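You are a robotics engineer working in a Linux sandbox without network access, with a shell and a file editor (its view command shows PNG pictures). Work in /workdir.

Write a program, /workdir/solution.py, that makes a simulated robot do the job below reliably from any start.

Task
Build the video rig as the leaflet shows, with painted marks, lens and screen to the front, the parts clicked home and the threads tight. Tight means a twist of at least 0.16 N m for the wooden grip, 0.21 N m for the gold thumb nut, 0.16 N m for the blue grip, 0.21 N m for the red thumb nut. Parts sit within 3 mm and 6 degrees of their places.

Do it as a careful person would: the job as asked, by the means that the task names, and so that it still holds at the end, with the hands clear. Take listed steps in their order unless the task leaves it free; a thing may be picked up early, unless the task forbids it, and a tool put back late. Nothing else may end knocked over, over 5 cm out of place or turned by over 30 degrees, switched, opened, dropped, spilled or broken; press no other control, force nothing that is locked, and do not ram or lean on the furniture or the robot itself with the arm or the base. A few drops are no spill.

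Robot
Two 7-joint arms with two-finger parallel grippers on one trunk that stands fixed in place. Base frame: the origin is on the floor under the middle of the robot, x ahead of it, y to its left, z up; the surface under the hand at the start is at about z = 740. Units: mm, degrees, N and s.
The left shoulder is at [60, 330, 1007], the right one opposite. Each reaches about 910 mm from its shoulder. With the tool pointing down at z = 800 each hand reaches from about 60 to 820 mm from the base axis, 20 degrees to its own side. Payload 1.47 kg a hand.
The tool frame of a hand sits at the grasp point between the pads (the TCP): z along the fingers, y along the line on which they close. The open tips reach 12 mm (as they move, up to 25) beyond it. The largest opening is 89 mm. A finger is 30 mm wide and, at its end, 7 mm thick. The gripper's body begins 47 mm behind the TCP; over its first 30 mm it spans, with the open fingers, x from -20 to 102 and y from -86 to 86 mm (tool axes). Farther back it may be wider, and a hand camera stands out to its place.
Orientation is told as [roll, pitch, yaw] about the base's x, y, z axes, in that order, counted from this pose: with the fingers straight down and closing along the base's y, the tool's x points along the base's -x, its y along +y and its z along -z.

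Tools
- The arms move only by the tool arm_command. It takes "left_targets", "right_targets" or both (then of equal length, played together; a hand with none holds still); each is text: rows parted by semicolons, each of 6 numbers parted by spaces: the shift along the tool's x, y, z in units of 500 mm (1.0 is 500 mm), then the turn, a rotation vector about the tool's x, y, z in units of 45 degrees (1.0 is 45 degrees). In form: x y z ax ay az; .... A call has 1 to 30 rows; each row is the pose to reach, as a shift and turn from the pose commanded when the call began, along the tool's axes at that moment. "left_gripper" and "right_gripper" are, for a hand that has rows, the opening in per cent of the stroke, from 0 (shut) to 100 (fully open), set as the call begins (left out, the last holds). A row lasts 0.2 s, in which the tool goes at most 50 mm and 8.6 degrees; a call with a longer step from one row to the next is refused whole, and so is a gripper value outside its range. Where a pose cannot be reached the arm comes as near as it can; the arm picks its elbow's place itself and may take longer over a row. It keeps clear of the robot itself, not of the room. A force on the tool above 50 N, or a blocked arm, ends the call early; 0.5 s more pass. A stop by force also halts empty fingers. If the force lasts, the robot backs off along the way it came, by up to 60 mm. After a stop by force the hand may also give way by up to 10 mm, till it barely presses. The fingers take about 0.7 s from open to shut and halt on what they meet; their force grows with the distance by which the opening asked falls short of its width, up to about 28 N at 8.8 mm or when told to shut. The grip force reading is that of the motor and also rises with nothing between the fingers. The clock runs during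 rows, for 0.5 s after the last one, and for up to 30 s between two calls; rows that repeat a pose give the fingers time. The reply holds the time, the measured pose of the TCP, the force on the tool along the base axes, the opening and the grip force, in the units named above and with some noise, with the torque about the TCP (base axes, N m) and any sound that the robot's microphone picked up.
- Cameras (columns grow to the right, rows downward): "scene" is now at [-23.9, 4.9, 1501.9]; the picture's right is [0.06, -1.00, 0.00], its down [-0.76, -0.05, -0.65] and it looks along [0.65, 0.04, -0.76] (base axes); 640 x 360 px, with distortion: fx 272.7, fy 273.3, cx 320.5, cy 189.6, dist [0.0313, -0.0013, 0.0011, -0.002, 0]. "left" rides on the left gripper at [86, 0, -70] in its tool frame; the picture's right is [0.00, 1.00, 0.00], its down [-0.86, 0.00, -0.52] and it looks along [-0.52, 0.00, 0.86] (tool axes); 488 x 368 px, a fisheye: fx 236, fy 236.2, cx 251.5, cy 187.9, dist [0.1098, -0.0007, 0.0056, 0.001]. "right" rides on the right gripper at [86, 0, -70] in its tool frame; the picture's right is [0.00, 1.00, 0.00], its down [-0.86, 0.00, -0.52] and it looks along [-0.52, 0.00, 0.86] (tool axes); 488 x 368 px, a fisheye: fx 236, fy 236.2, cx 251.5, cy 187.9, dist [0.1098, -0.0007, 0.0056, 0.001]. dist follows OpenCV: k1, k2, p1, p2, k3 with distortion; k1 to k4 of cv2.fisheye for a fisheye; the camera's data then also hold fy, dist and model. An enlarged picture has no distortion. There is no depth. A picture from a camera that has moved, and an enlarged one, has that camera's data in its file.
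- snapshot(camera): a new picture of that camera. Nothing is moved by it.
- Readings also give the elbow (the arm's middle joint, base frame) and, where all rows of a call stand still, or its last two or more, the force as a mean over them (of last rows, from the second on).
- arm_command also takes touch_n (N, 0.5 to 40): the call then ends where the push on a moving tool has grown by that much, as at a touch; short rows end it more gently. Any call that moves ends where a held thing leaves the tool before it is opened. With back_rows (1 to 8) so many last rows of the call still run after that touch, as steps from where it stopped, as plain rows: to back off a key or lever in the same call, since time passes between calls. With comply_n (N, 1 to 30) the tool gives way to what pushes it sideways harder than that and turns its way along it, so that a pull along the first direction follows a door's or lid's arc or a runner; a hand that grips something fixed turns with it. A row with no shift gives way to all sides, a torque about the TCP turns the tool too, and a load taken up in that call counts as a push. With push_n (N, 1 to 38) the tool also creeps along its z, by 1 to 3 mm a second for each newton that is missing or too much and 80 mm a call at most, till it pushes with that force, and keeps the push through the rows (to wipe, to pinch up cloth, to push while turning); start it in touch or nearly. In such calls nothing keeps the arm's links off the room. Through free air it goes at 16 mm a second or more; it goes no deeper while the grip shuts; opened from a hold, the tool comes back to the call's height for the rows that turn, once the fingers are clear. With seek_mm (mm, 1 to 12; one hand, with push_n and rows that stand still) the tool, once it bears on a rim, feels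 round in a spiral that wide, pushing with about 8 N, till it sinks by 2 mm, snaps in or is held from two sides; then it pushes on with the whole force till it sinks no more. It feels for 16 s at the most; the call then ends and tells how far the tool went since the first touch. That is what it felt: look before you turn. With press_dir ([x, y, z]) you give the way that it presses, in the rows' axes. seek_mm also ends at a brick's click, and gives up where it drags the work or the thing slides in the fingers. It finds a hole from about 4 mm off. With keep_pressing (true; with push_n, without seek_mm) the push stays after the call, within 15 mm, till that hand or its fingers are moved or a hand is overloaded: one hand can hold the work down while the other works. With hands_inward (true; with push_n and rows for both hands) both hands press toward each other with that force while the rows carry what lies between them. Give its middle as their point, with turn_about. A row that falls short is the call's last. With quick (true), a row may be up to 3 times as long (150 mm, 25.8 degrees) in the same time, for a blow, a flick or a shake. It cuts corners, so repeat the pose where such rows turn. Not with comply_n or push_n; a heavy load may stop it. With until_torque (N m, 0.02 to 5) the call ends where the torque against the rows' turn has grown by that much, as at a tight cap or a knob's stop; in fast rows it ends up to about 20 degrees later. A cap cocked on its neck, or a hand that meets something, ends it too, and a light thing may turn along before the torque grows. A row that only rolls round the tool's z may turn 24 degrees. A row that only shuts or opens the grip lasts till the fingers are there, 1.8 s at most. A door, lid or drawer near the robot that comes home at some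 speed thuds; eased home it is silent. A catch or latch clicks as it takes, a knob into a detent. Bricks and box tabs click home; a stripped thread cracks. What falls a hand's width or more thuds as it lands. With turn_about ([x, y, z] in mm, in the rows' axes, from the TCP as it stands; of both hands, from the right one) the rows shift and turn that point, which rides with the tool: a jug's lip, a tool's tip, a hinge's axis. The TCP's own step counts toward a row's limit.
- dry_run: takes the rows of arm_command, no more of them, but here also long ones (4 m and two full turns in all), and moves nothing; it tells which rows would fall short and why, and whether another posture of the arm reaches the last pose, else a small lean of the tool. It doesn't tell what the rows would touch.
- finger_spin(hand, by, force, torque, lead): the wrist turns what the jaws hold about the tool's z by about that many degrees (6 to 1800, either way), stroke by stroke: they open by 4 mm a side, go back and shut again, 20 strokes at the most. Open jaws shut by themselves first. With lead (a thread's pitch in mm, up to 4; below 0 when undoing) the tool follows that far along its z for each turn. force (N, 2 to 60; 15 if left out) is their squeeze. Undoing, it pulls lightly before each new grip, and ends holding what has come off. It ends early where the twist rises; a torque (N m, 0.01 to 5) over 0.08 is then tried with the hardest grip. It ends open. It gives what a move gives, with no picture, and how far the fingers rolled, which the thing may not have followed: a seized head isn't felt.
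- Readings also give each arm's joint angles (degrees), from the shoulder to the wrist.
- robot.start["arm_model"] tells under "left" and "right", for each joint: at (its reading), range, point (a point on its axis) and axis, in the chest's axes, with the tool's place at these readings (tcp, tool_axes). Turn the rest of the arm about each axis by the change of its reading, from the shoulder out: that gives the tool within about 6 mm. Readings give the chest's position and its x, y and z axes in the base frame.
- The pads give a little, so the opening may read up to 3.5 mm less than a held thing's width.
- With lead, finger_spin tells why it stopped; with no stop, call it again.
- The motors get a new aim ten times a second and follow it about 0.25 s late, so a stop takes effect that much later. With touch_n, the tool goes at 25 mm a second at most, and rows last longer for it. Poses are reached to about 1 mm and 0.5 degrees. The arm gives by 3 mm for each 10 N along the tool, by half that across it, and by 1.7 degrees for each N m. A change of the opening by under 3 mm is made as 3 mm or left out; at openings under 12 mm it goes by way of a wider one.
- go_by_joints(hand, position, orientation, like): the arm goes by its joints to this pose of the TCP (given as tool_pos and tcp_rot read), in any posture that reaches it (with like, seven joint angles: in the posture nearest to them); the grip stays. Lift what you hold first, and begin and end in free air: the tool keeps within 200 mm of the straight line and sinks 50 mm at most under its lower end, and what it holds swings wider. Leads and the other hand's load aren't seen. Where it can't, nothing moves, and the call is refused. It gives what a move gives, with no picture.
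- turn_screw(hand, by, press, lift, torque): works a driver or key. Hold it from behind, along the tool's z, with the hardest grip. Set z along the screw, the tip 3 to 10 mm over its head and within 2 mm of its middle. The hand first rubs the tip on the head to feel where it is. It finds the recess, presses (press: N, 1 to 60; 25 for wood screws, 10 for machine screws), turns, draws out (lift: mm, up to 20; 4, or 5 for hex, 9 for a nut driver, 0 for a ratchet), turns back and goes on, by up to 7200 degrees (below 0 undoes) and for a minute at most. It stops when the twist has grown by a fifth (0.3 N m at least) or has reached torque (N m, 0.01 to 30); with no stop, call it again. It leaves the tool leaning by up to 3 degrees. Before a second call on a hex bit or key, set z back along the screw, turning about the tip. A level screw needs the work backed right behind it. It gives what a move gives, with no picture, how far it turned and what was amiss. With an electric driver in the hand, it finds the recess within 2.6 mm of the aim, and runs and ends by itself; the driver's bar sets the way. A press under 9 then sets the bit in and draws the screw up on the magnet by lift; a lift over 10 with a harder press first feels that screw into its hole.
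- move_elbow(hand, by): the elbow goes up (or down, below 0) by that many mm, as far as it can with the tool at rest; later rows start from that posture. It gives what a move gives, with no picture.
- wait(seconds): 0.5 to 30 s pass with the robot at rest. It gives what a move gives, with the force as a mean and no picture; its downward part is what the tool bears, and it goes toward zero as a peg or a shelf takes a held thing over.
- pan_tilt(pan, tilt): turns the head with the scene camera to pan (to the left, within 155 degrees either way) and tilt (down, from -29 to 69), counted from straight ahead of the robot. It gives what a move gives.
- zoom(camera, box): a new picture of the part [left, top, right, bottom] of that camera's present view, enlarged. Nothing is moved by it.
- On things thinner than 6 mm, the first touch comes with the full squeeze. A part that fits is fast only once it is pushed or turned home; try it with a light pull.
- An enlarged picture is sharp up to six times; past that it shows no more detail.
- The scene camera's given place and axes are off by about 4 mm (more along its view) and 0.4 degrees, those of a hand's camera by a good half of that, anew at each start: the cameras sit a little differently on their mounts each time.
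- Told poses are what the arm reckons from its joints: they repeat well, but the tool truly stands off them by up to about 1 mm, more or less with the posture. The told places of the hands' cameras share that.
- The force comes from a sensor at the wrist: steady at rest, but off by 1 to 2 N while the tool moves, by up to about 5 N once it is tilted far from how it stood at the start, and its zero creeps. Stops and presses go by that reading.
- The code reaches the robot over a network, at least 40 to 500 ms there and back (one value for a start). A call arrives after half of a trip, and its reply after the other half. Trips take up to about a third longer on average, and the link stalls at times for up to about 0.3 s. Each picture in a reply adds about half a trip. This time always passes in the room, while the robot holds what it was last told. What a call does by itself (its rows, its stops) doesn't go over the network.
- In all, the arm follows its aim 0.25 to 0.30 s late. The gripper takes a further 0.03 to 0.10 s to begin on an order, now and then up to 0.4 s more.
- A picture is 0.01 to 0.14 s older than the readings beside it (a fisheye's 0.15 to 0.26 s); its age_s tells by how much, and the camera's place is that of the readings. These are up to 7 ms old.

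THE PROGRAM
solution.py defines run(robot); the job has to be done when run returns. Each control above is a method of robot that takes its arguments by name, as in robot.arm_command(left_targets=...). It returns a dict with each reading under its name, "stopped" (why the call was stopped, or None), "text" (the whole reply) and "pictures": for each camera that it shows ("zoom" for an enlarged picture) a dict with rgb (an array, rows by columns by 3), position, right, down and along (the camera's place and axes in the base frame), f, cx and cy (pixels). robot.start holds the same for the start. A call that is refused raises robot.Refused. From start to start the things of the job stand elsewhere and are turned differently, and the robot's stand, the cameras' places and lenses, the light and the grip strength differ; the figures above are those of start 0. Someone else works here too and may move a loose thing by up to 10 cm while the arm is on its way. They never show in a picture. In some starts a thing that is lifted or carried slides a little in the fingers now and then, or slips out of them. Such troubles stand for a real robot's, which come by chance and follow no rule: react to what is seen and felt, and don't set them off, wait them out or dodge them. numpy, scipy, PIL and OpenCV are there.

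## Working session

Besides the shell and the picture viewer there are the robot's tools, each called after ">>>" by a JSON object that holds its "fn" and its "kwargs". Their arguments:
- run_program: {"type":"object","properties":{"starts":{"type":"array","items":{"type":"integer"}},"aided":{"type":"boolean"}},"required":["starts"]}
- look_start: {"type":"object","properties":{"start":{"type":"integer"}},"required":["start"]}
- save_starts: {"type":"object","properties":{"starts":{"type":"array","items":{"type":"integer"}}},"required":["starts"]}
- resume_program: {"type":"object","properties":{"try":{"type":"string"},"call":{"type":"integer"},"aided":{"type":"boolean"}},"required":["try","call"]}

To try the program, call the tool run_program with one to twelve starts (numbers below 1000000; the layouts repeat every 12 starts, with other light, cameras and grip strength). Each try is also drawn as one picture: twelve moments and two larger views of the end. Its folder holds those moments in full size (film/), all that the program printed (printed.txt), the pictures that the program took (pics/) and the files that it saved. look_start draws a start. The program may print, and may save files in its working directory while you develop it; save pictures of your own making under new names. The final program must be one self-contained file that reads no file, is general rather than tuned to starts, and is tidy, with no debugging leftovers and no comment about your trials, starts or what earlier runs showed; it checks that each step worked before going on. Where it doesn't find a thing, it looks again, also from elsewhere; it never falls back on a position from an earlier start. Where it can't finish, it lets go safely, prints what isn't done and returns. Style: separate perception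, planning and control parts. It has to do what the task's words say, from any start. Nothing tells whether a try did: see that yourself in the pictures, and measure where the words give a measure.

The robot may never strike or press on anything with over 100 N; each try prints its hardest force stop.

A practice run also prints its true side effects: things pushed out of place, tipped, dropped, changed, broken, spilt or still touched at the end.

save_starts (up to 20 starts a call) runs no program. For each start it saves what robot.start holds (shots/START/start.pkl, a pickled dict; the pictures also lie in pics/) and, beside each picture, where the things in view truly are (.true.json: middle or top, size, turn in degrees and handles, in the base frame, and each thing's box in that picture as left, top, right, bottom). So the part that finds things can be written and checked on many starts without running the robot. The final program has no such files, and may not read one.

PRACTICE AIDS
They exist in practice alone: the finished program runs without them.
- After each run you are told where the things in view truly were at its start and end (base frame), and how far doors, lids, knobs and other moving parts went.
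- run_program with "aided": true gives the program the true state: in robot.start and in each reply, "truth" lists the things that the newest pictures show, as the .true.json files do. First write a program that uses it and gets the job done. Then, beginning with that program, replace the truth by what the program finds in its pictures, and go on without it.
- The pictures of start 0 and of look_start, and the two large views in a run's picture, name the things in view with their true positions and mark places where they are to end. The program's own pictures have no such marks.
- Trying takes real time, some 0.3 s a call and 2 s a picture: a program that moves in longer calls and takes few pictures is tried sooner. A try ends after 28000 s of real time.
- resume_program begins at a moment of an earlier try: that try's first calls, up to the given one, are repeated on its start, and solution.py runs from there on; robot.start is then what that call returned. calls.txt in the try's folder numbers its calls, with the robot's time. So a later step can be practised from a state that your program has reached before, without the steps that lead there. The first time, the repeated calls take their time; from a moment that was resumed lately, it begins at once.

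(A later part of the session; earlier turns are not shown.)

```bash
cd /workdir; ls -R runs/003_start0; head -30 runs/003_start0/printed.txt; cat runs/003_start0/calls.txt
```

```text
runs/003_start0:
calls.txt
film
film.png
pics
printed.txt
solution.py

runs/003_start0/film:
00_0s.png
01_0s.png
02_6s.png
03_6s.png
04_6s.png
05_6s.png
06_6s.png
07_6s.png
08_6s.png
09_6s.png
10_10s.png
11_10s.png

runs/003_start0/pics:
000_left.json
000_left.png
000_right.json
000_right.png
000_scene.json
000_scene.png
005_scene.json
005_scene.png
006_zoom.json
006_zoom.png
007_zoom.json
007_zoom.png
008_zoom.json
008_zoom.png
009_zoom.json
009_zoom.png
010_zoom.json
010_zoom.png
011_zoom.json
011_zoom.png
012_zoom.json
012_zoom.png
/workdir/runs/003_start0 ['.link', 'solution.py', 'printed.txt', 'pics'] ['Refused', 'start']
t: 2.2
left_tool_pos: [350.0, 550.1, 1049.3]
left_tcp_rot: [-0.4, 0.0, -0.1]
left_contact_force: [0.2, -0.1, 0.1]
left_ft_torque: [0.02, 0.04, 0.0]
left_gripper_width: 88.8
left_grasp_force: 0.0
left_joint angles: [62.3, -72.9, -51.4, 119.3, -53.3, 112.1, -165.1]
left_elbow: [-29.0, 589.0, 1124.2]
right_tool_pos: [397.2, -237.8, 1077.4]
right_tcp_rot: [0.0, -0.1, 0.0]
right_contact_force: [-0.3, -0.1, -0.1]
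right_ft_torque: [0.02, -0.04, 0.0]
right_gripper_width: 88.8
right_grasp_force: 0.0
right_joint angles: [76.5, -38.9, -42.9, 121.5, -25.4, 89.1, -139.0]
right_elbow: [59.0, -487.9, 1259.1]
chest position: [-0.0, 0.1, 1007.1]
chest axes: [[1.0, 0.0, 0.0001], [0.0, 1.0, 0.0], [-0.0001, 0.0, 1.0]]
head pan, tilt: [3.6, 49.5]
t: 4.0
left_tool_pos: [350.0, 549.4, 1049.8]
left_tcp_rot: [-0.2, 0.0, -0.2]
left_contact_force: [0.3, -0.2, 0.0]
left_ft_torque: [0.04, 0.04, 0.0]
left_gripper_width: 88.8
left_grasp_force: 0.0
left_joint angles: [62.3, -72.8, -51.3, 119.3, -53.3, 112.0, -165.0]
left_elbow: [-29.0, 587.9, 1125.1]
1 2.2 s go_by_joints
2 4.0 s go_by_joints
3 5.5 s pan_tilt
4 5.8 s snapshot
5 6.3 s zoom
6 6.8 s zoom
7 7.3 s zoom
8 7.8 s zoom
9 8.2 s zoom
10 8.7 s zoom
11 9.2 s zoom
```

View /workdir/runs/003_start0/film.png

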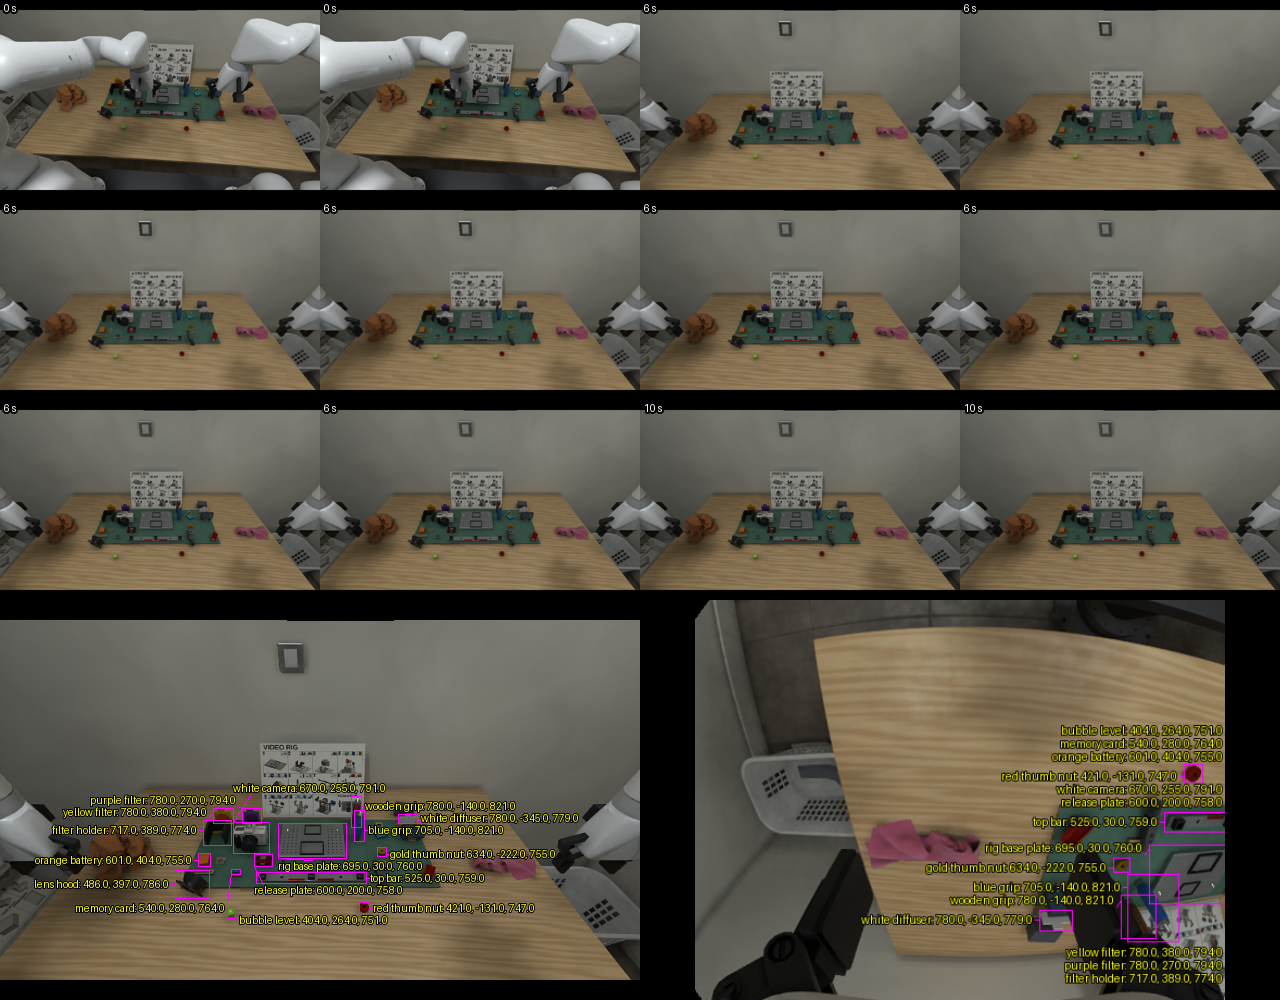

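```bash
cd /workdir; mkdir -p v; cat > tile.py <<'E'
import sys
from PIL import Image, ImageDraw
def tile(files,out,cols=2,scale=1.0):
    ims=[Image.open(f).convert('RGB') for f in files]
    ims=[i.resize((int(i.width*scale),int(i.height*scale)),Image.LANCZOS) for i in ims]
    w=max(i.width for i in ims);h=max(i.height for i in ims)
    rows=(len(ims)+cols-1)//cols
    o=Image.new('RGB',(w*cols,h*rows))
    d=ImageDraw.Draw(o)
    for k,i in enumerate(ims):
        o.paste(i,((k%cols)*w,(k//cols)*h)); d.text(((k%cols)*w+3,(k//cols)*h+3),files[k].split('/')[-1],fill=(255,255,0))
    o.save(out)
if __name__=='__main__':
    tile(sys.argv[4:],sys.argv[1],int(sys.argv[2]),float(sys.argv[3]))
E
python3 tile.py v/a.png 2 1.3 runs/003_start0/pics/00[789]_zoom.png runs/003_start0/pics/010_zoom.png;python3 tile.py v/b.png 2 1.3 runs/003_start0/pics/01[12]_zoom.png
```

```text
(no output)
```

View /workdir/v/a.png

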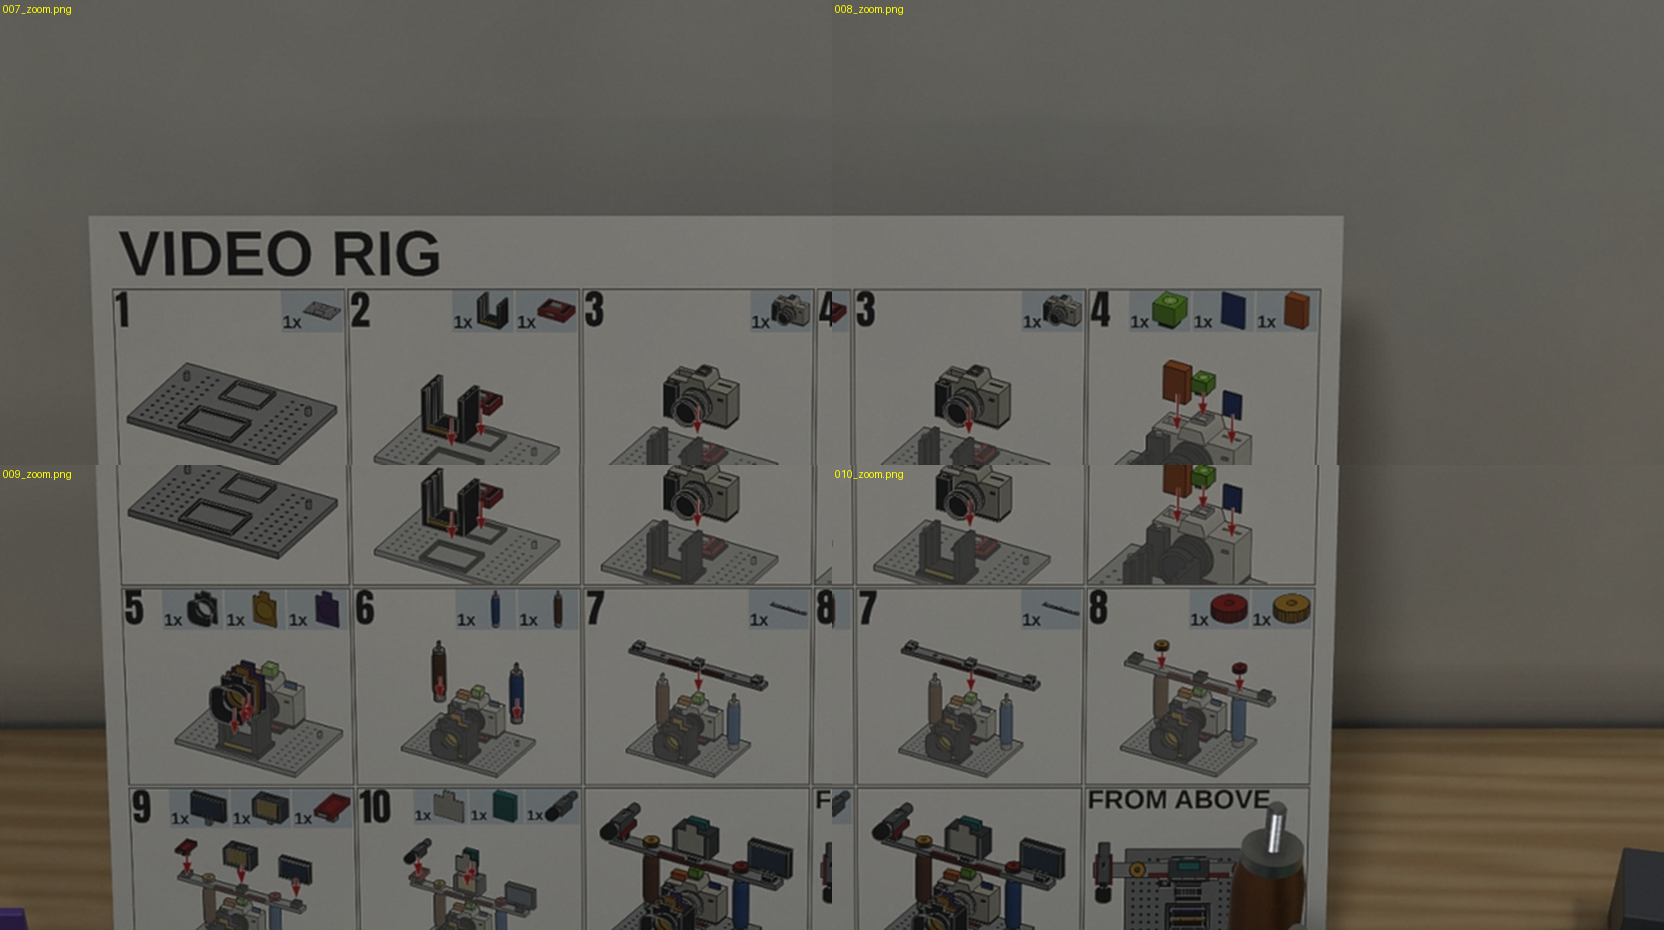

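View /workdir/v/b.png

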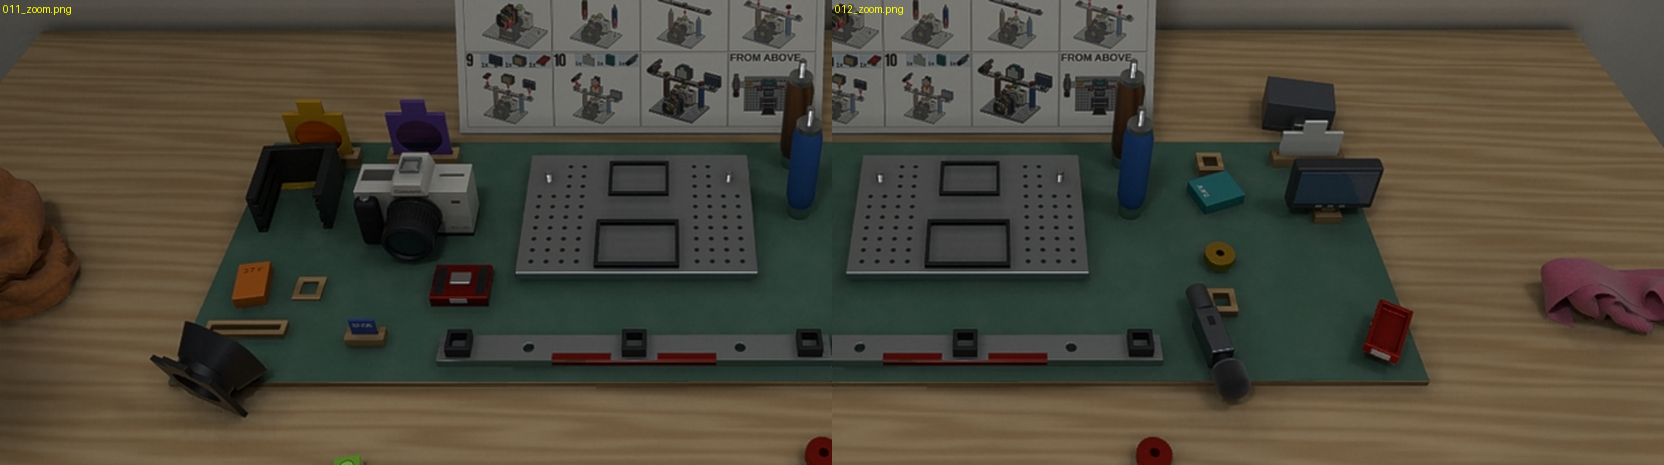

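```bash
cd /workdir; cat > kin0.py <<'E'
import numpy as np, pickle
from scipy.spatial.transform import Rotation as Rot
np.set_printoptions(precision=2,suppress=True,linewidth=160)
def zero(m):
    P=np.array(m['point']);A=np.array(m['axis']);A/=np.linalg.norm(A,axis=1)[:,None];q=np.radians(m['at'])
    T=np.eye(4);Ps=[];As=[]
    for i in range(7):
        Ps.append(T[:3,:3]@P[i]+T[:3,3]);As.append(T[:3,:3]@A[i])
        R=Rot.from_rotvec(-q[i]*A[i]).as_matrix();M=np.eye(4);M[:3,:3]=R;M[:3,3]=P[i]-R@P[i];T=T@M
    return np.array(Ps),np.array(As),T[:3,:3]@m['tcp']+T[:3,3],T[:3,:3]@np.array(m['tool_axes']).T
for s in (0,1,9):
    st=pickle.load(open(f'shots/{s}/start.pkl','rb'))
    print(st['chest position'],st['pictures']['scene']['position'],st['head pan, tilt'])
    for h in('left','right'):
        P,A,t,R=zero(st['arm_model'][h])
        if s==0 or h=='left':print(h);print(np.c_[P,A]);print(t);print(R)
for s in range(12):
    st=pickle.load(open(f'shots/{s}/start.pkl','rb'))
    print(s,st['chest position'],st['left_tool_pos'],st['right_tool_pos'],st['left_tcp_rot'],st['right_tcp_rot'],[(round(st['pictures'][c]['f']),st['pictures'][c]['rgb'].shape[:2],st['pictures'][c]['rgb'].mean((0,1)).round()) for c in ('scene','left','right')])
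E
python3 kin0.py; python3 -c "
import numpy,scipy,cv2,PIL;print(numpy.__version__,scipy.__version__,cv2.__version__,PIL.__version__)"; which gcc cc g++ clang; python3 -c "import numba" ; ls /usr/local/lib/python3.13/site-packages 2>/dev/null; lscpu | grep -E 'Model name|Flags' | cut -c1-400
```

```text
[-0.0, -0.0, 1007.1] [ -23.9    4.9 1501.9] [3.6, 49.5]
left
[[ 60.   330.     0.     0.     0.    -1.  ]
 [ 60.   330.     0.    -0.     1.     0.  ]
 [ 59.97 329.97 293.     0.    -0.    -1.  ]
 [112.51 330.04 292.98  -0.     1.     0.  ]
 [ 34.98 329.94 635.43   0.     0.    -1.  ]
 [ 34.98 329.94 635.43   0.     1.     0.  ]
 [-40.99 329.99 732.4    0.     0.    -1.  ]]
[-40.99 330.04 882.2 ]
[[-1. -0. -0.]
 [ 0. -1. -0.]
 [-0. -0.  1.]]
right
[[  60.   -330.      0.      0.      0.      1.  ]
 [  60.   -330.      0.      0.      1.      0.  ]
 [  59.94 -329.99  293.01   -0.     -0.      1.  ]
 [ 112.45 -329.92  292.99    0.      1.     -0.  ]
 [  34.86 -329.95  635.48   -0.     -0.      1.  ]
 [  34.86 -329.95  635.48   -0.      1.     -0.  ]
 [ -41.14 -329.95  732.52   -0.      0.      1.  ]]
[ -41.18 -329.93  882.32]
[[-1.  0. -0.]
 [-0. -1.  0.]
 [-0.  0.  1.]]
[-0.0, 0.1, 1007.2] [ -25.9    9.8 1499.6] [7.4, 51.1]
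left
[[ 60.   330.     0.     0.     0.    -1.  ]
 [ 60.   330.     0.     0.     1.     0.  ]
 [ 60.01 330.02 293.01  -0.    -0.    -1.  ]
 [112.54 329.99 292.95  -0.     1.     0.  ]
 [ 35.07 330.01 635.36  -0.     0.    -1.  ]
 [ 35.07 330.01 635.36   0.     1.     0.  ]
 [-40.94 330.03 732.33   0.     0.    -1.  ]]
[-40.96 330.05 882.13]
[[-1. -0. -0.]
 [ 0. -1. -0.]
 [-0. -0.  1.]]
[-0.1, -0.0, 1006.9] [ -31.8   30.3 1499.4] [23.4, 51.3]
left
[[ 60.   330.     0.     0.     0.    -1.  ]
 [ 60.   330.     0.     0.     1.     0.  ]
 [ 60.01 330.02 293.04   0.     0.    -1.  ]
 [112.45 329.94 292.99   0.     1.     0.  ]
 [ 34.85 329.97 635.51   0.     0.    -1.  ]
 [ 34.85 329.97 635.51   0.     1.    -0.  ]
 [-41.14 329.98 732.52   0.     0.    -1.  ]]
[-41.16 329.94 882.32]
[[-1. -0. -0.]
 [ 0. -1. -0.]
 [-0. -0.  1.]]
0 [-0.0, -0.0, 1007.1] [447.9, 117.1, 1015.9] [397.2, -237.8, 1077.4] [0.0, 0.0, 0.0] [0.0, 0.0, 0.0] [(273, (360, 640), array([104.,  98.,  88.])), (236, (368, 488), array([84., 80., 66.])), (236, (368, 488), array([103.,  97.,  78.]))]
1 [-0.0, 0.1, 1007.2] [439.1, 146.1, 1025.1] [588.0, -305.4, 996.8] [0.0, 0.0, 0.0] [0.0, 0.0, 0.0] [(234, (360, 640), array([105., 100.,  88.])), (236, (368, 488), array([108.,  95.,  74.])), (236, (368, 488), array([100.,  92.,  75.]))]
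2 [0.1, -0.0, 1007.1] [376.3, 108.4, 1075.8] [418.3, -198.4, 1024.6] [0.0, 0.0, 0.0] [0.0, 0.0, 0.0] [(269, (360, 640), array([106.,  97.,  84.])), (236, (368, 488), array([96., 82., 64.])), (236, (368, 488), array([103.,  90.,  70.]))]
3 [0.2, -0.1, 1007.1] [408.3, 219.0, 1028.6] [426.1, -181.5, 1030.4] [0.3, -0.2, 0.1] [0.1, -0.1, 0.0] [(303, (360, 640), array([101.,  95.,  82.])), (236, (368, 488), array([86., 75., 57.])), (236, (368, 488), array([105.,  92.,  71.]))]
4 [0.0, 0.1, 1007.0] [451.7, 99.0, 1001.2] [395.7, -240.7, 1077.6] [0.0, 0.0, 0.0] [0.0, 0.0, -0.1] [(233, (360, 640), array([109., 103.,  91.])), (236, (368, 488), array([90., 82., 63.])), (236, (368, 488), array([93., 84., 65.]))]
5 [0.1, -0.0, 1006.9] [422.6, 188.4, 1061.3] [484.7, -256.7, 1015.0] [0.0, 0.1, 0.0] [0.0, 0.0, 0.0] [(227, (360, 640), array([89., 86., 85.])), (236, (368, 488), array([102.,  92.,  76.])), (236, (368, 488), array([94., 84., 69.]))]
6 [0.0, 0.0, 1007.1] [433.9, 161.1, 1027.3] [460.0, -253.0, 1004.6] [0.0, 0.0, 0.0] [0.0, -0.1, 0.0] [(300, (360, 640), array([105.,  95.,  80.])), (236, (368, 488), array([99., 87., 66.])), (236, (368, 488), array([113.,  99.,  74.]))]
7 [0.0, 0.1, 1007.2] [379.6, 94.7, 1089.4] [390.1, -248.5, 1095.8] [0.0, 0.1, 0.1] [0.0, 0.0, 0.1] [(223, (360, 640), array([96., 90., 82.])), (236, (368, 488), array([101.,  85.,  68.])), (236, (368, 488), array([112., 102.,  85.]))]
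8 [-0.1, -0.0, 1006.9] [377.4, 104.0, 1085.7] [414.3, -205.9, 1065.4] [0.0, 0.0, 0.0] [0.0, 0.0, 0.0] [(257, (360, 640), array([116., 110.,  98.])), (236, (368, 488), array([94., 82., 64.])), (236, (368, 488), array([117., 100.,  78.]))]
9 [-0.1, -0.0, 1006.9] [406.2, 222.3, 1078.0] [431.3, -167.5, 1015.1] [0.0, 0.0, 0.1] [0.0, 0.0, 0.1] [(254, (360, 640), array([107., 103.,  96.])), (236, (368, 488), array([104.,  89.,  69.])), (236, (368, 488), array([107.,  95.,  76.]))]
10 [0.1, -0.2, 1006.8] [444.4, 129.0, 990.6] [416.7, -201.7, 1038.7] [0.0, 0.0, 0.0] [-0.1, -0.1, 0.0] [(284, (360, 640), array([114., 102.,  89.])), (236, (368, 488), array([120., 105.,  80.])), (236, (368, 488), array([104.,  93.,  72.]))]
11 [-0.1, 0.1, 1007.2] [444.8, 127.7, 1039.8] [417.5, -200.2, 1055.9] [0.0, 0.0, 0.0] [0.0, -0.1, 0.0] [(272, (360, 640), array([96., 92., 83.])), (236, (368, 488), array([85., 77., 61.])), (236, (368, 488), array([95., 90., 73.]))]
2.3.5 1.16.1 4.12.0 12.3.0which: no gcc in (/usr/local/sbin:/usr/local/bin:/usr/sbin:/usr/bin:/sbin:/bin)
which: no cc in (/usr/local/sbin:/usr/local/bin:/usr/sbin:/usr/bin:/sbin:/bin)
which: no g++ in (/usr/local/sbin:/usr/local/bin:/usr/sbin:/usr/bin:/sbin:/bin)
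which: no clang in (/usr/local/sbin:/usr/local/bin:/usr/sbin:/usr/bin:/sbin:/bin)
Traceback (most recent call last):
  File "<string>", line 1, in <module>
    import numba
ModuleNotFoundError: No module named 'numba'
bash: lscpu: command not found
```

```bash
cd /workdir; cat > dev0.py <<'E'
import numpy as np, time, pickle
from scipy.spatial.transform import Rotation as Rot
np.set_printoptions(precision=2,suppress=True,linewidth=160)
R0=np.diag([-1.,1.,-1.])
def rpy2R(r): return Rot.from_euler('xyz',r,degrees=True).as_matrix()@R0
def R2rpy(R): return Rot.from_matrix(R@R0.T).as_euler('xyz',degrees=True)
CAMP=np.array([86,0,-70.]);CAMR=np.array([[0,1,0],[-0.8555,0,-0.5178],[-0.5178,0,0.8555]]).T
class D:
    def __init__(s,robot):
        s.r=robot; s.last=robot.start; s.cmd={h:s.meas(h) for h in('left','right')}; s.n=0; s.shots=[]
    def meas(s,h): return np.array(s.last[h+'_tool_pos']),rpy2R(s.last[h+'_tcp_rot'])
    def goj(s,h,p,R,**k):
        s.last=s.r.go_by_joints(hand=h,position=[float(x) for x in p],orientation=[float(x) for x in R2rpy(R)],**k); s.cmd[h]=(np.array(p,float),R); return s.last
    def move(s,h,p,R=None,step=45,astep=8,grip=None,hold=0,**k):
        p0,Q0=s.cmd[h]; R=Q0 if R is None else R; p=np.array(p,float)
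        d=Q0.T@(p-p0); w=np.degrees(Rot.from_matrix(Q0.T@R).as_rotvec())
        n=int(max(1,np.ceil(np.linalg.norm(d)/step),np.ceil(np.linalg.norm(w)/astep)))
        rows=[np.r_[d*i/n/500,w*i/n/45] for i in list(range(1,n+1))+[n]*hold]
        a={h+'_targets':';'.join(' '.join('%.6f'%x for x in r) for r in rows)}
        if grip is not None:a[h+'_gripper']=grip
        s.last=s.r.arm_command(**a,**k); s.cmd[h]=(p,R)
        if s.last['stopped']: s.cmd[h]=s.meas(h)
        return s.last
    def brief(s,h,tag=''):
        l=s.last
        print(tag,'t',l['t'],l[h+'_tool_pos'],l[h+'_tcp_rot'],'F',l[h+'_contact_force'],l[h+'_ft_torque'],'w',l[h+'_gripper_width'],l[h+'_grasp_force'],'stop',l['stopped'],flush=True)
    def extra(s):
        keys=('t:','left_','right_','chest','head')
        return [x for x in s.last['text'].split('\n') if not x.startswith(keys)]
def lookpose(target,dist,az,el,flip=False):
    """tool pose whose camera looks at target from azimuth az (direction of view), el degrees down"""
    a,e=np.radians([az,el]); al=np.array([np.cos(a)*np.cos(e),np.sin(a)*np.cos(e),-np.sin(e)])
    right=np.array([-np.sin(a),np.cos(a),0])*(-1 if flip else 1); down=np.cross(al,right)
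    C=np.c_[right,down,al]; R=Rot.from_matrix(C@CAMR.T).as_matrix()
    return np.array(target)-dist*al-R@CAMP,R
E
cat > solution.py <<'E'
import sys; sys.path.insert(0,'/workdir')
from dev0 import *
def run(robot):
    d=D(robot)
    d.goj('right',[350,-450,1050],R0)
    t=time.time()
    p,R=lookpose([900,30,900],330,0,20,flip=False); print(p,R2rpy(R))
    r=d.move('left',p,R); print(time.time()-t); print(r['text']); print(r.keys(), r['pictures'].keys()); print([ (x['name']) for x in r.get('truth',[])] if isinstance(r.get('truth'),list) else r.get('truth'))
    for box in ([120,60,250,190],[250,60,380,190],[120,170,250,300],[250,170,380,300]):
        t=time.time();r=robot.zoom(camera='left',box=box); print(time.time()-t,r['text'],r.keys()); print({k:(v if k!='rgb' else v.shape) for k,v in r['pictures']['zoom'].items()})
    t=time.time();r=robot.dry_run(left_targets='0 0 0.5 0 0 0; 0 0 1 0 0 0'); print(time.time()-t,r['text'],r.keys())
    t=time.time();r=robot.wait(seconds=0.5); print(time.time()-t,r['text'],r.keys())
    t=time.time();r=robot.snapshot(camera='left'); print(time.time()-t,r['text'],r.keys())
    for i in range(3):
        t=time.time();r=d.move('left',p+[0,0,5*i]); print(time.time()-t); d.brief('left'); print(p+[0,0,5*i])
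E
```

```text
(no output)
```

>>> {"fn": "run_program", "kwargs": {"starts": [0], "aided": true}}

```text
start 0: the program ran to its end; ended at 13 s after 12 calls; force stops 0; side effects: none; picture: runs/004_start0/film.png
truly, at the start (base frame, mm): rig base plate middle [695.0, 30.0, 760.0], turned -90.0 degrees; yellow filter middle [780.0, 380.0, 794.0], turned -90.0 degrees; purple filter middle [780.0, 270.0, 794.0], turned -90.0 degrees; lens hood middle [486.0, 397.0, 786.0], turned 67.0 degrees; top bar middle [525.0, 30.0, 759.0], turned -90.0 degrees; white diffuser middle [780.0, -345.0, 779.0], turned -90.0 degrees; release plate middle [600.0, 200.0, 758.0], turned -90.0 degrees; white camera middle [670.0, 255.0, 791.0], turned -90.0 degrees; orange battery middle [601.0, 404.0, 755.0], turned 99.0 degrees; memory card middle [540.0, 280.0, 764.0], turned -90.0 degrees; bubble level middle [404.0, 264.0, 751.0], turned 101.0 degrees; filter holder middle [717.0, 389.0, 774.0], turned -86.0 degrees; wooden grip middle [780.0, -140.0, 821.0], turned -90.0 degrees; gold thumb nut middle [634.0, -222.0, 755.0], turned 169.0 degrees; blue grip middle [705.0, -140.0, 821.0], turned -90.0 degrees; red thumb nut middle [421.0, -131.0, 747.0], turned -100.0 degrees
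truly, at the end (base frame, mm): rig base plate middle [695.0, 30.0, 760.0], turned -90.0 degrees; yellow filter middle [780.0, 380.0, 794.0], turned -90.0 degrees; purple filter middle [780.0, 270.0, 794.0], turned -90.0 degrees; lens hood middle [486.0, 397.0, 786.0], turned 67.0 degrees; top bar middle [525.0, 30.0, 759.0], turned -90.0 degrees; white diffuser middle [780.0, -345.0, 779.0], turned -90.0 degrees; release plate middle [600.0, 200.0, 758.0], turned -90.0 degrees; white camera middle [670.0, 255.0, 791.0], turned -90.0 degrees; orange battery middle [601.0, 404.0, 755.0], turned 99.0 degrees; memory card middle [540.0, 280.0, 764.0], turned -90.0 degrees; bubble level middle [404.0, 264.0, 751.0], turned 101.0 degrees; filter holder middle [717.0, 389.0, 774.0], turned -86.0 degrees; wooden grip middle [780.0, -140.0, 821.0], turned -90.0 degrees; gold thumb nut middle [634.0, -222.0, 755.0], turned 169.0 degrees; blue grip middle [705.0, -140.0, 821.0], turned -90.0 degrees; red thumb nut middle [421.0, -131.0, 747.0], turned -100.0 degrees
04, 'rgb': (488, 488, 3)}
0.5245645046234131 3.31 times; it has an f, cx and cy of its own dict_keys(['stopped', 'text', '3.31 times; it has an f, cx and cy of its own', 'truth', 'pictures'])
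{'position': array([ 589.3,   31.5, 1013.2]), 'right': array([ 0.01,  1.  , -0.  ]), 'down': array([ 0.34, -0.  ,  0.94]), 'along': array([ 0.94, -0.01, -0.34]), 'f': 781.7, 'cx': 4.9, 'cy': 65.0, 'age_s': 0.206, 'rgb': (488, 488, 3)}
0.44892120361328125 left hand would fall short: row 2 (row 2: the arm is stretched; short by 248.0 mm and 0.0 degrees; no clear posture reaches the last pose from here) dict_keys(['stopped', 'text', 'left hand would fall short', 'truth', 'pictures'])
0.4730966091156006 t: 8.0
left_tool_pos: [700.8, 30.8, 1011.8]
left_tcp_rot: [0.0, -38.8, -0.2]
left_contact_force: [0.1, -1.0, 0.3]
left_mean force: [0.05, -0.94, 0.32]
left_ft_torque: [0.12, 0.03, 0.08]
left_gripper_width: 88.8
left_grasp_force: 0.1
left_joint angles: [29.5, 23.9, -1.6, 92.0, -31.4, 32.8, -130.2]
left_elbow: [205.9, 249.0, 1253.9]
right_tool_pos: [349.7, -450.2, 1050.3]
right_tcp_rot: [0.0, 0.0, 0.0]
right_contact_force: [-0.3, 0.1, -0.2]
right_mean force: [-0.25, 0.05, -0.13]
right_ft_torque: [-0.02, -0.05, 0.0]
right_gripper_width: 88.8
right_grasp_force: 0.0
right_joint angles: [57.7, -63.3, -46.1, 128.8, -41.1, 101.5, -157.3]
right_elbow: [-39.2, -558.0, 1171.0]
chest position: [-0.0, -0.0, 1007.1]
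chest axes: [[1.0, 0.0, 0.0], [0.0, 1.0, 0.0], [0.0, 0.0, 1.0]]
head pan, tilt: [3.6, 49.5] dict_keys(['stopped', 'text', 't', 'left_tool_pos', 'left_tcp_rot', 'left_contact_force', 'left_mean force', 'left_ft_torque', 'left_gripper_width', 'left_grasp_force', 'left_joint angles', 'left_elbow', 'right_tool_pos', 'right_tcp_rot', 'right_contact_force', 'right_mean force', 'right_ft_torque', 'right_gripper_width', 'right_grasp_force', 'right_joint angles', 'right_elbow', 'chest position', 'chest axes', 'head pan, tilt', 'truth', 'pictures'])
0.7680826187133789 taken dict_keys(['stopped', 'text', 'taken', 'truth', 'pictures'])
0.731844425201416
 t 10.3 [700.8, 29.6, 1011.8] [0.0, -38.7, -0.2] F [0.0, -0.9, 0.3] [0.11, 0.02, 0.08] w 88.8 0.0 stop None
[ 700.79   30.   1012.23]
0.5955426692962646
 t 11.3 [700.9, 30.0, 1016.7] [0.0, -38.7, -0.2] F [0.2, -0.7, 0.4] [0.08, 0.06, 0.05] w 88.8 0.1 stop None
[ 700.79   30.   1017.23]
0.4555630683898926
 t 12.4 [700.7, 30.1, 1022.4] [-0.1, -38.8, -0.2] F [0.2, -0.6, 0.6] [0.06, 0.06, 0.03] w 88.8 0.0 stop None
[ 700.79   30.   1022.23]
```

```bash
cd /workdir; head -32 runs/004_start0/printed.txt | cut -c1-600 | grep -v '^right_'; ls runs/004_start0/pics/*.png; python3 tile.py v/a.png 2 1.5 runs/004_start0/pics/*zoom.png; python3 -c "
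from PIL import Image
i=Image.open('v/a.png').rotate(180).point(lambda x:min(255,int(x*1.6)));i.save('v/a.png')"
```

```text
[ 700.79   30.   1012.23] [  0.   -38.82   0.  ]
1.1247918605804443
t: 4.4
left_tool_pos: [701.0, 30.9, 1011.7]
left_tcp_rot: [0.0, -38.8, -0.2]
left_contact_force: [0.0, -0.7, 0.1]
left_ft_torque: [0.09, 0.0, 0.06]
left_gripper_width: 88.8
left_grasp_force: 0.1
left_joint angles: [29.5, 23.9, -1.6, 92.0, -31.3, 32.7, -130.2]
left_elbow: [206.0, 249.0, 1252.9]
left joints allow a turn about the tool's z of: [50.0, -350.0]
chest position: [-0.0, -0.0, 1007.1]
chest axes: [[1.0, 0.0, 0.0], [0.0, 1.0, 0.0], [0.0, 0.0, 1.0]]
head pan, tilt: [3.6, 49.5]
dict_keys(['stopped', 'text', 't', 'left_tool_pos', 'left_tcp_rot', 'left_contact_force', 'left_ft_torque', 'left_gripper_width', 'left_grasp_force', 'left_joint angles', 'left_elbow', 'right_tool_pos', 'right_tcp_rot', 'right_contact_force', 'right_ft_torque', 'right_gripper_width', 'right_grasp_force', 'right_joint angles', 'right_elbow', "left joints allow a turn about the tool's z of", 'chest position', 'chest axes', 'head pan, tilt', 'truth', 'pictures']) dict_keys([])
['rig base plate', 'yellow filter', 'purple filter', 'lens hood', 'top bar', 'white diffuser', 'release plate', 'white camera', 'orange battery', 'memory card', 'bubble level', 'filter holder', 'wooden grip', 'gold thumb nut', 'blue grip', 'red thumb nut']
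0.65761399269104 3.23 times; it has an f, cx and cy of its own dict_keys(['stopped', 'text', '3.23 times; it has an f, cx and cy of its own', 'truth', 'pictures'])
{'position': array([ 589.3,   31.5, 1013.2]), 'right': array([ 0.01,  1.  , -0.  ]), 'down': array([ 0.34, -0.  ,  0.94]), 'along': array([ 0.94, -0.01, -0.34]), 'f': 763.3, 'cx': 492.7, 'cy': 479.7, 'age_s': 0.2, 'rgb': (488, 488, 3)}
0.5297408103942871 3.25 times; it has an f, cx and cy of its own dict_keys(['stopped', 'text', '3.25 times; it has an f, cx and cy of its own', 'truth', 'pictures'])
{'position': array([ 589.3,   31.5, 1013.3]), 'right': array([ 0.01,  1.  , -0.  ]), 'down': array([ 0.34, -0.  ,  0.94]), 'along': array([ 0.94, -0.01, -0.34]), 'f': 767.5, 'cx': 5.1, 'cy': 480.1, 'age_s': 0.192, 'rgb': (488, 488, 3)}
0.6165347099304199 3.29 times; it has an f, cx and cy of its own dict_keys(['stopped', 'text', '3.29 times; it has an f, cx and cy of its own', 'truth', 'pictures'])
{'position': array([ 589.3,   31.5, 1013.3]), 'right': array([ 0.01,  1.  , -0.  ]), 'down': array([ 0.34, -0.  ,  0.94]), 'along': array([ 0.94, -0.01, -0.34]), 'f': 777.3, 'cx': 492.9, 'cy': 65.4, 'age_s': 0.204, 'rgb': (488, 488, 3)}
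0.5245645046234131 3.31 times; it has an f, cx and cy of its own dict_keys(['stopped', 'text', '3.31 times; it has an f, cx and cy of its own', 'truth', 'pictures'])
runs/004_start0/pics/000_left.png
runs/004_start0/pics/000_right.png
runs/004_start0/pics/000_scene.png
runs/004_start0/pics/003_zoom.png
runs/004_start0/pics/004_zoom.png
runs/004_start0/pics/006_zoom.png
runs/004_start0/pics/007_zoom.png
runs/004_start0/pics/010_left.png
```

View /workdir/v/a.png

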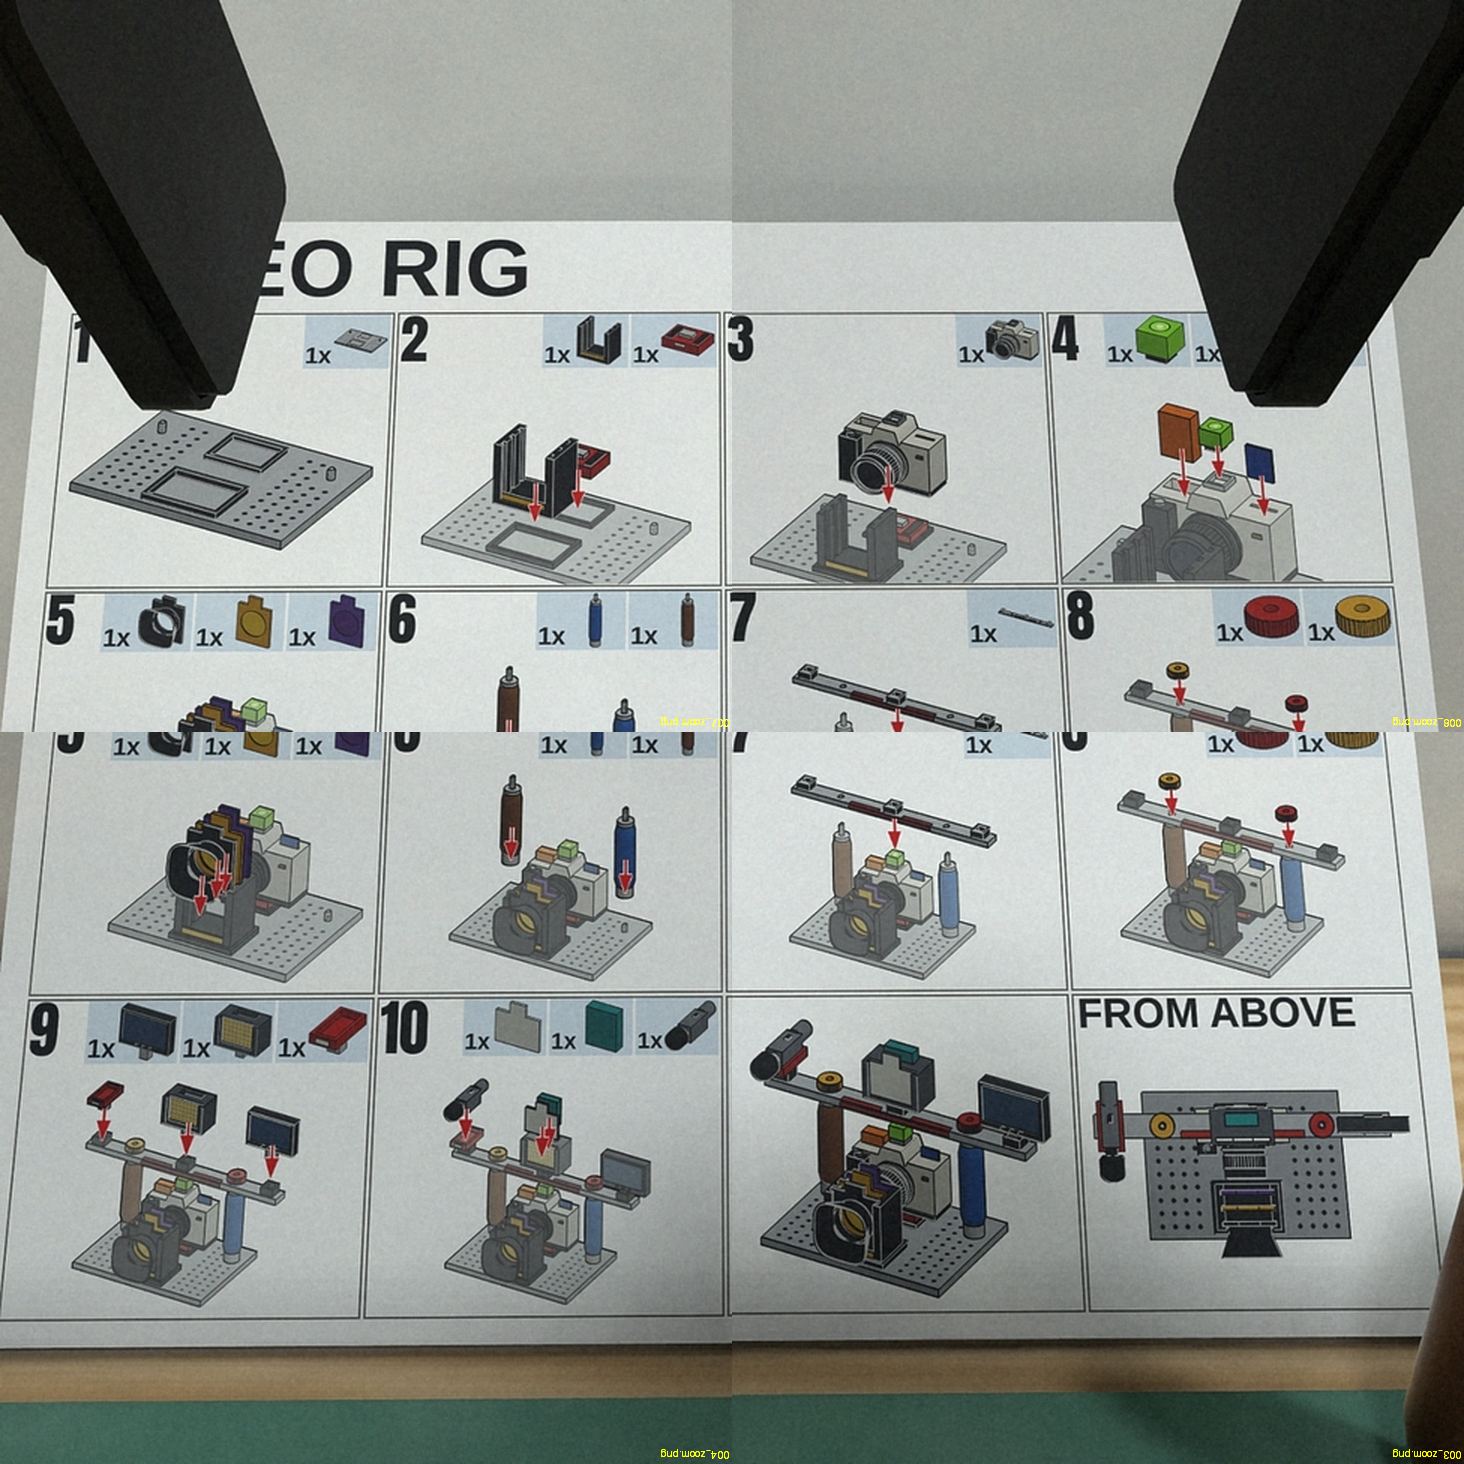

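```bash
cd /workdir; cat >> dev0.py <<'E'
def proj(pic,P):
    P=np.atleast_2d(P)-pic['position']; x,y,z=P@pic['right'],P@pic['down'],P@pic['along']
    m=pic.get('model'); fy=pic.get('fy',pic['f'])
    if m=='fisheye':
        r=np.hypot(x,y)+1e-9; th=np.arctan2(r,z); k=pic['dist']; td=th*(1+k[0]*th**2+k[1]*th**4+k[2]*th**6+k[3]*th**8); a,b=td*x/r,td*y/r
    elif m=='radial':
        a,b=x/z,y/z; k=pic['dist']; r2=a*a+b*b; g=1+k[0]*r2+k[1]*r2*r2; a,b=a*g+2*k[2]*a*b+k[3]*(r2+2*a*a),b*g+k[2]*(r2+2*b*b)+2*k[3]*a*b
    else: a,b=x/z,y/z
    return np.c_[pic['cx']+pic['f']*a,pic['cy']+fy*b]
E
cat > solution.py <<'E'
import sys; sys.path.insert(0,'/workdir')
from dev0 import *
def run(robot):
    d=D(robot)
    d.goj('right',[250,-620,1050],R0)
    d.goj('left',[250,620,1050],R0)
    y0=[t for t in robot.start['truth'] if t['name']=='rig base plate'][0]['centre'][1]
    robot.pan_tilt(pan=float(np.degrees(np.arctan2(y0,620))),tilt=50)
    r=robot.snapshot(camera='scene'); pic=r['pictures']['scene']; out=[pic]
    def z(P):
        u=proj(pic,np.array(P,float)); box=[int(u[:,0].min()),int(u[:,1].min()),int(u[:,0].max()),int(u[:,1].max())]
        out.append(robot.zoom(camera='scene',box=box)['pictures']['zoom'])
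    z([[330,y0+450,740],[800,y0+0,840],[330,y0+0,740]])
    z([[330,y0-450,740],[900,y0+0,840],[330,y0+0,740]])
    for x in (420,590,760):
        for y in (330,0,-330):
            z([[x-90,y0+y+170,740],[x+90,y0+y-170,790]])
    z([[900,y0+170,1000],[870,y0-170,740]])
    pickle.dump(dict(pics=out,truth=r['truth']),open('survey.pkl','wb'))
E
```

```text
(no output)
```

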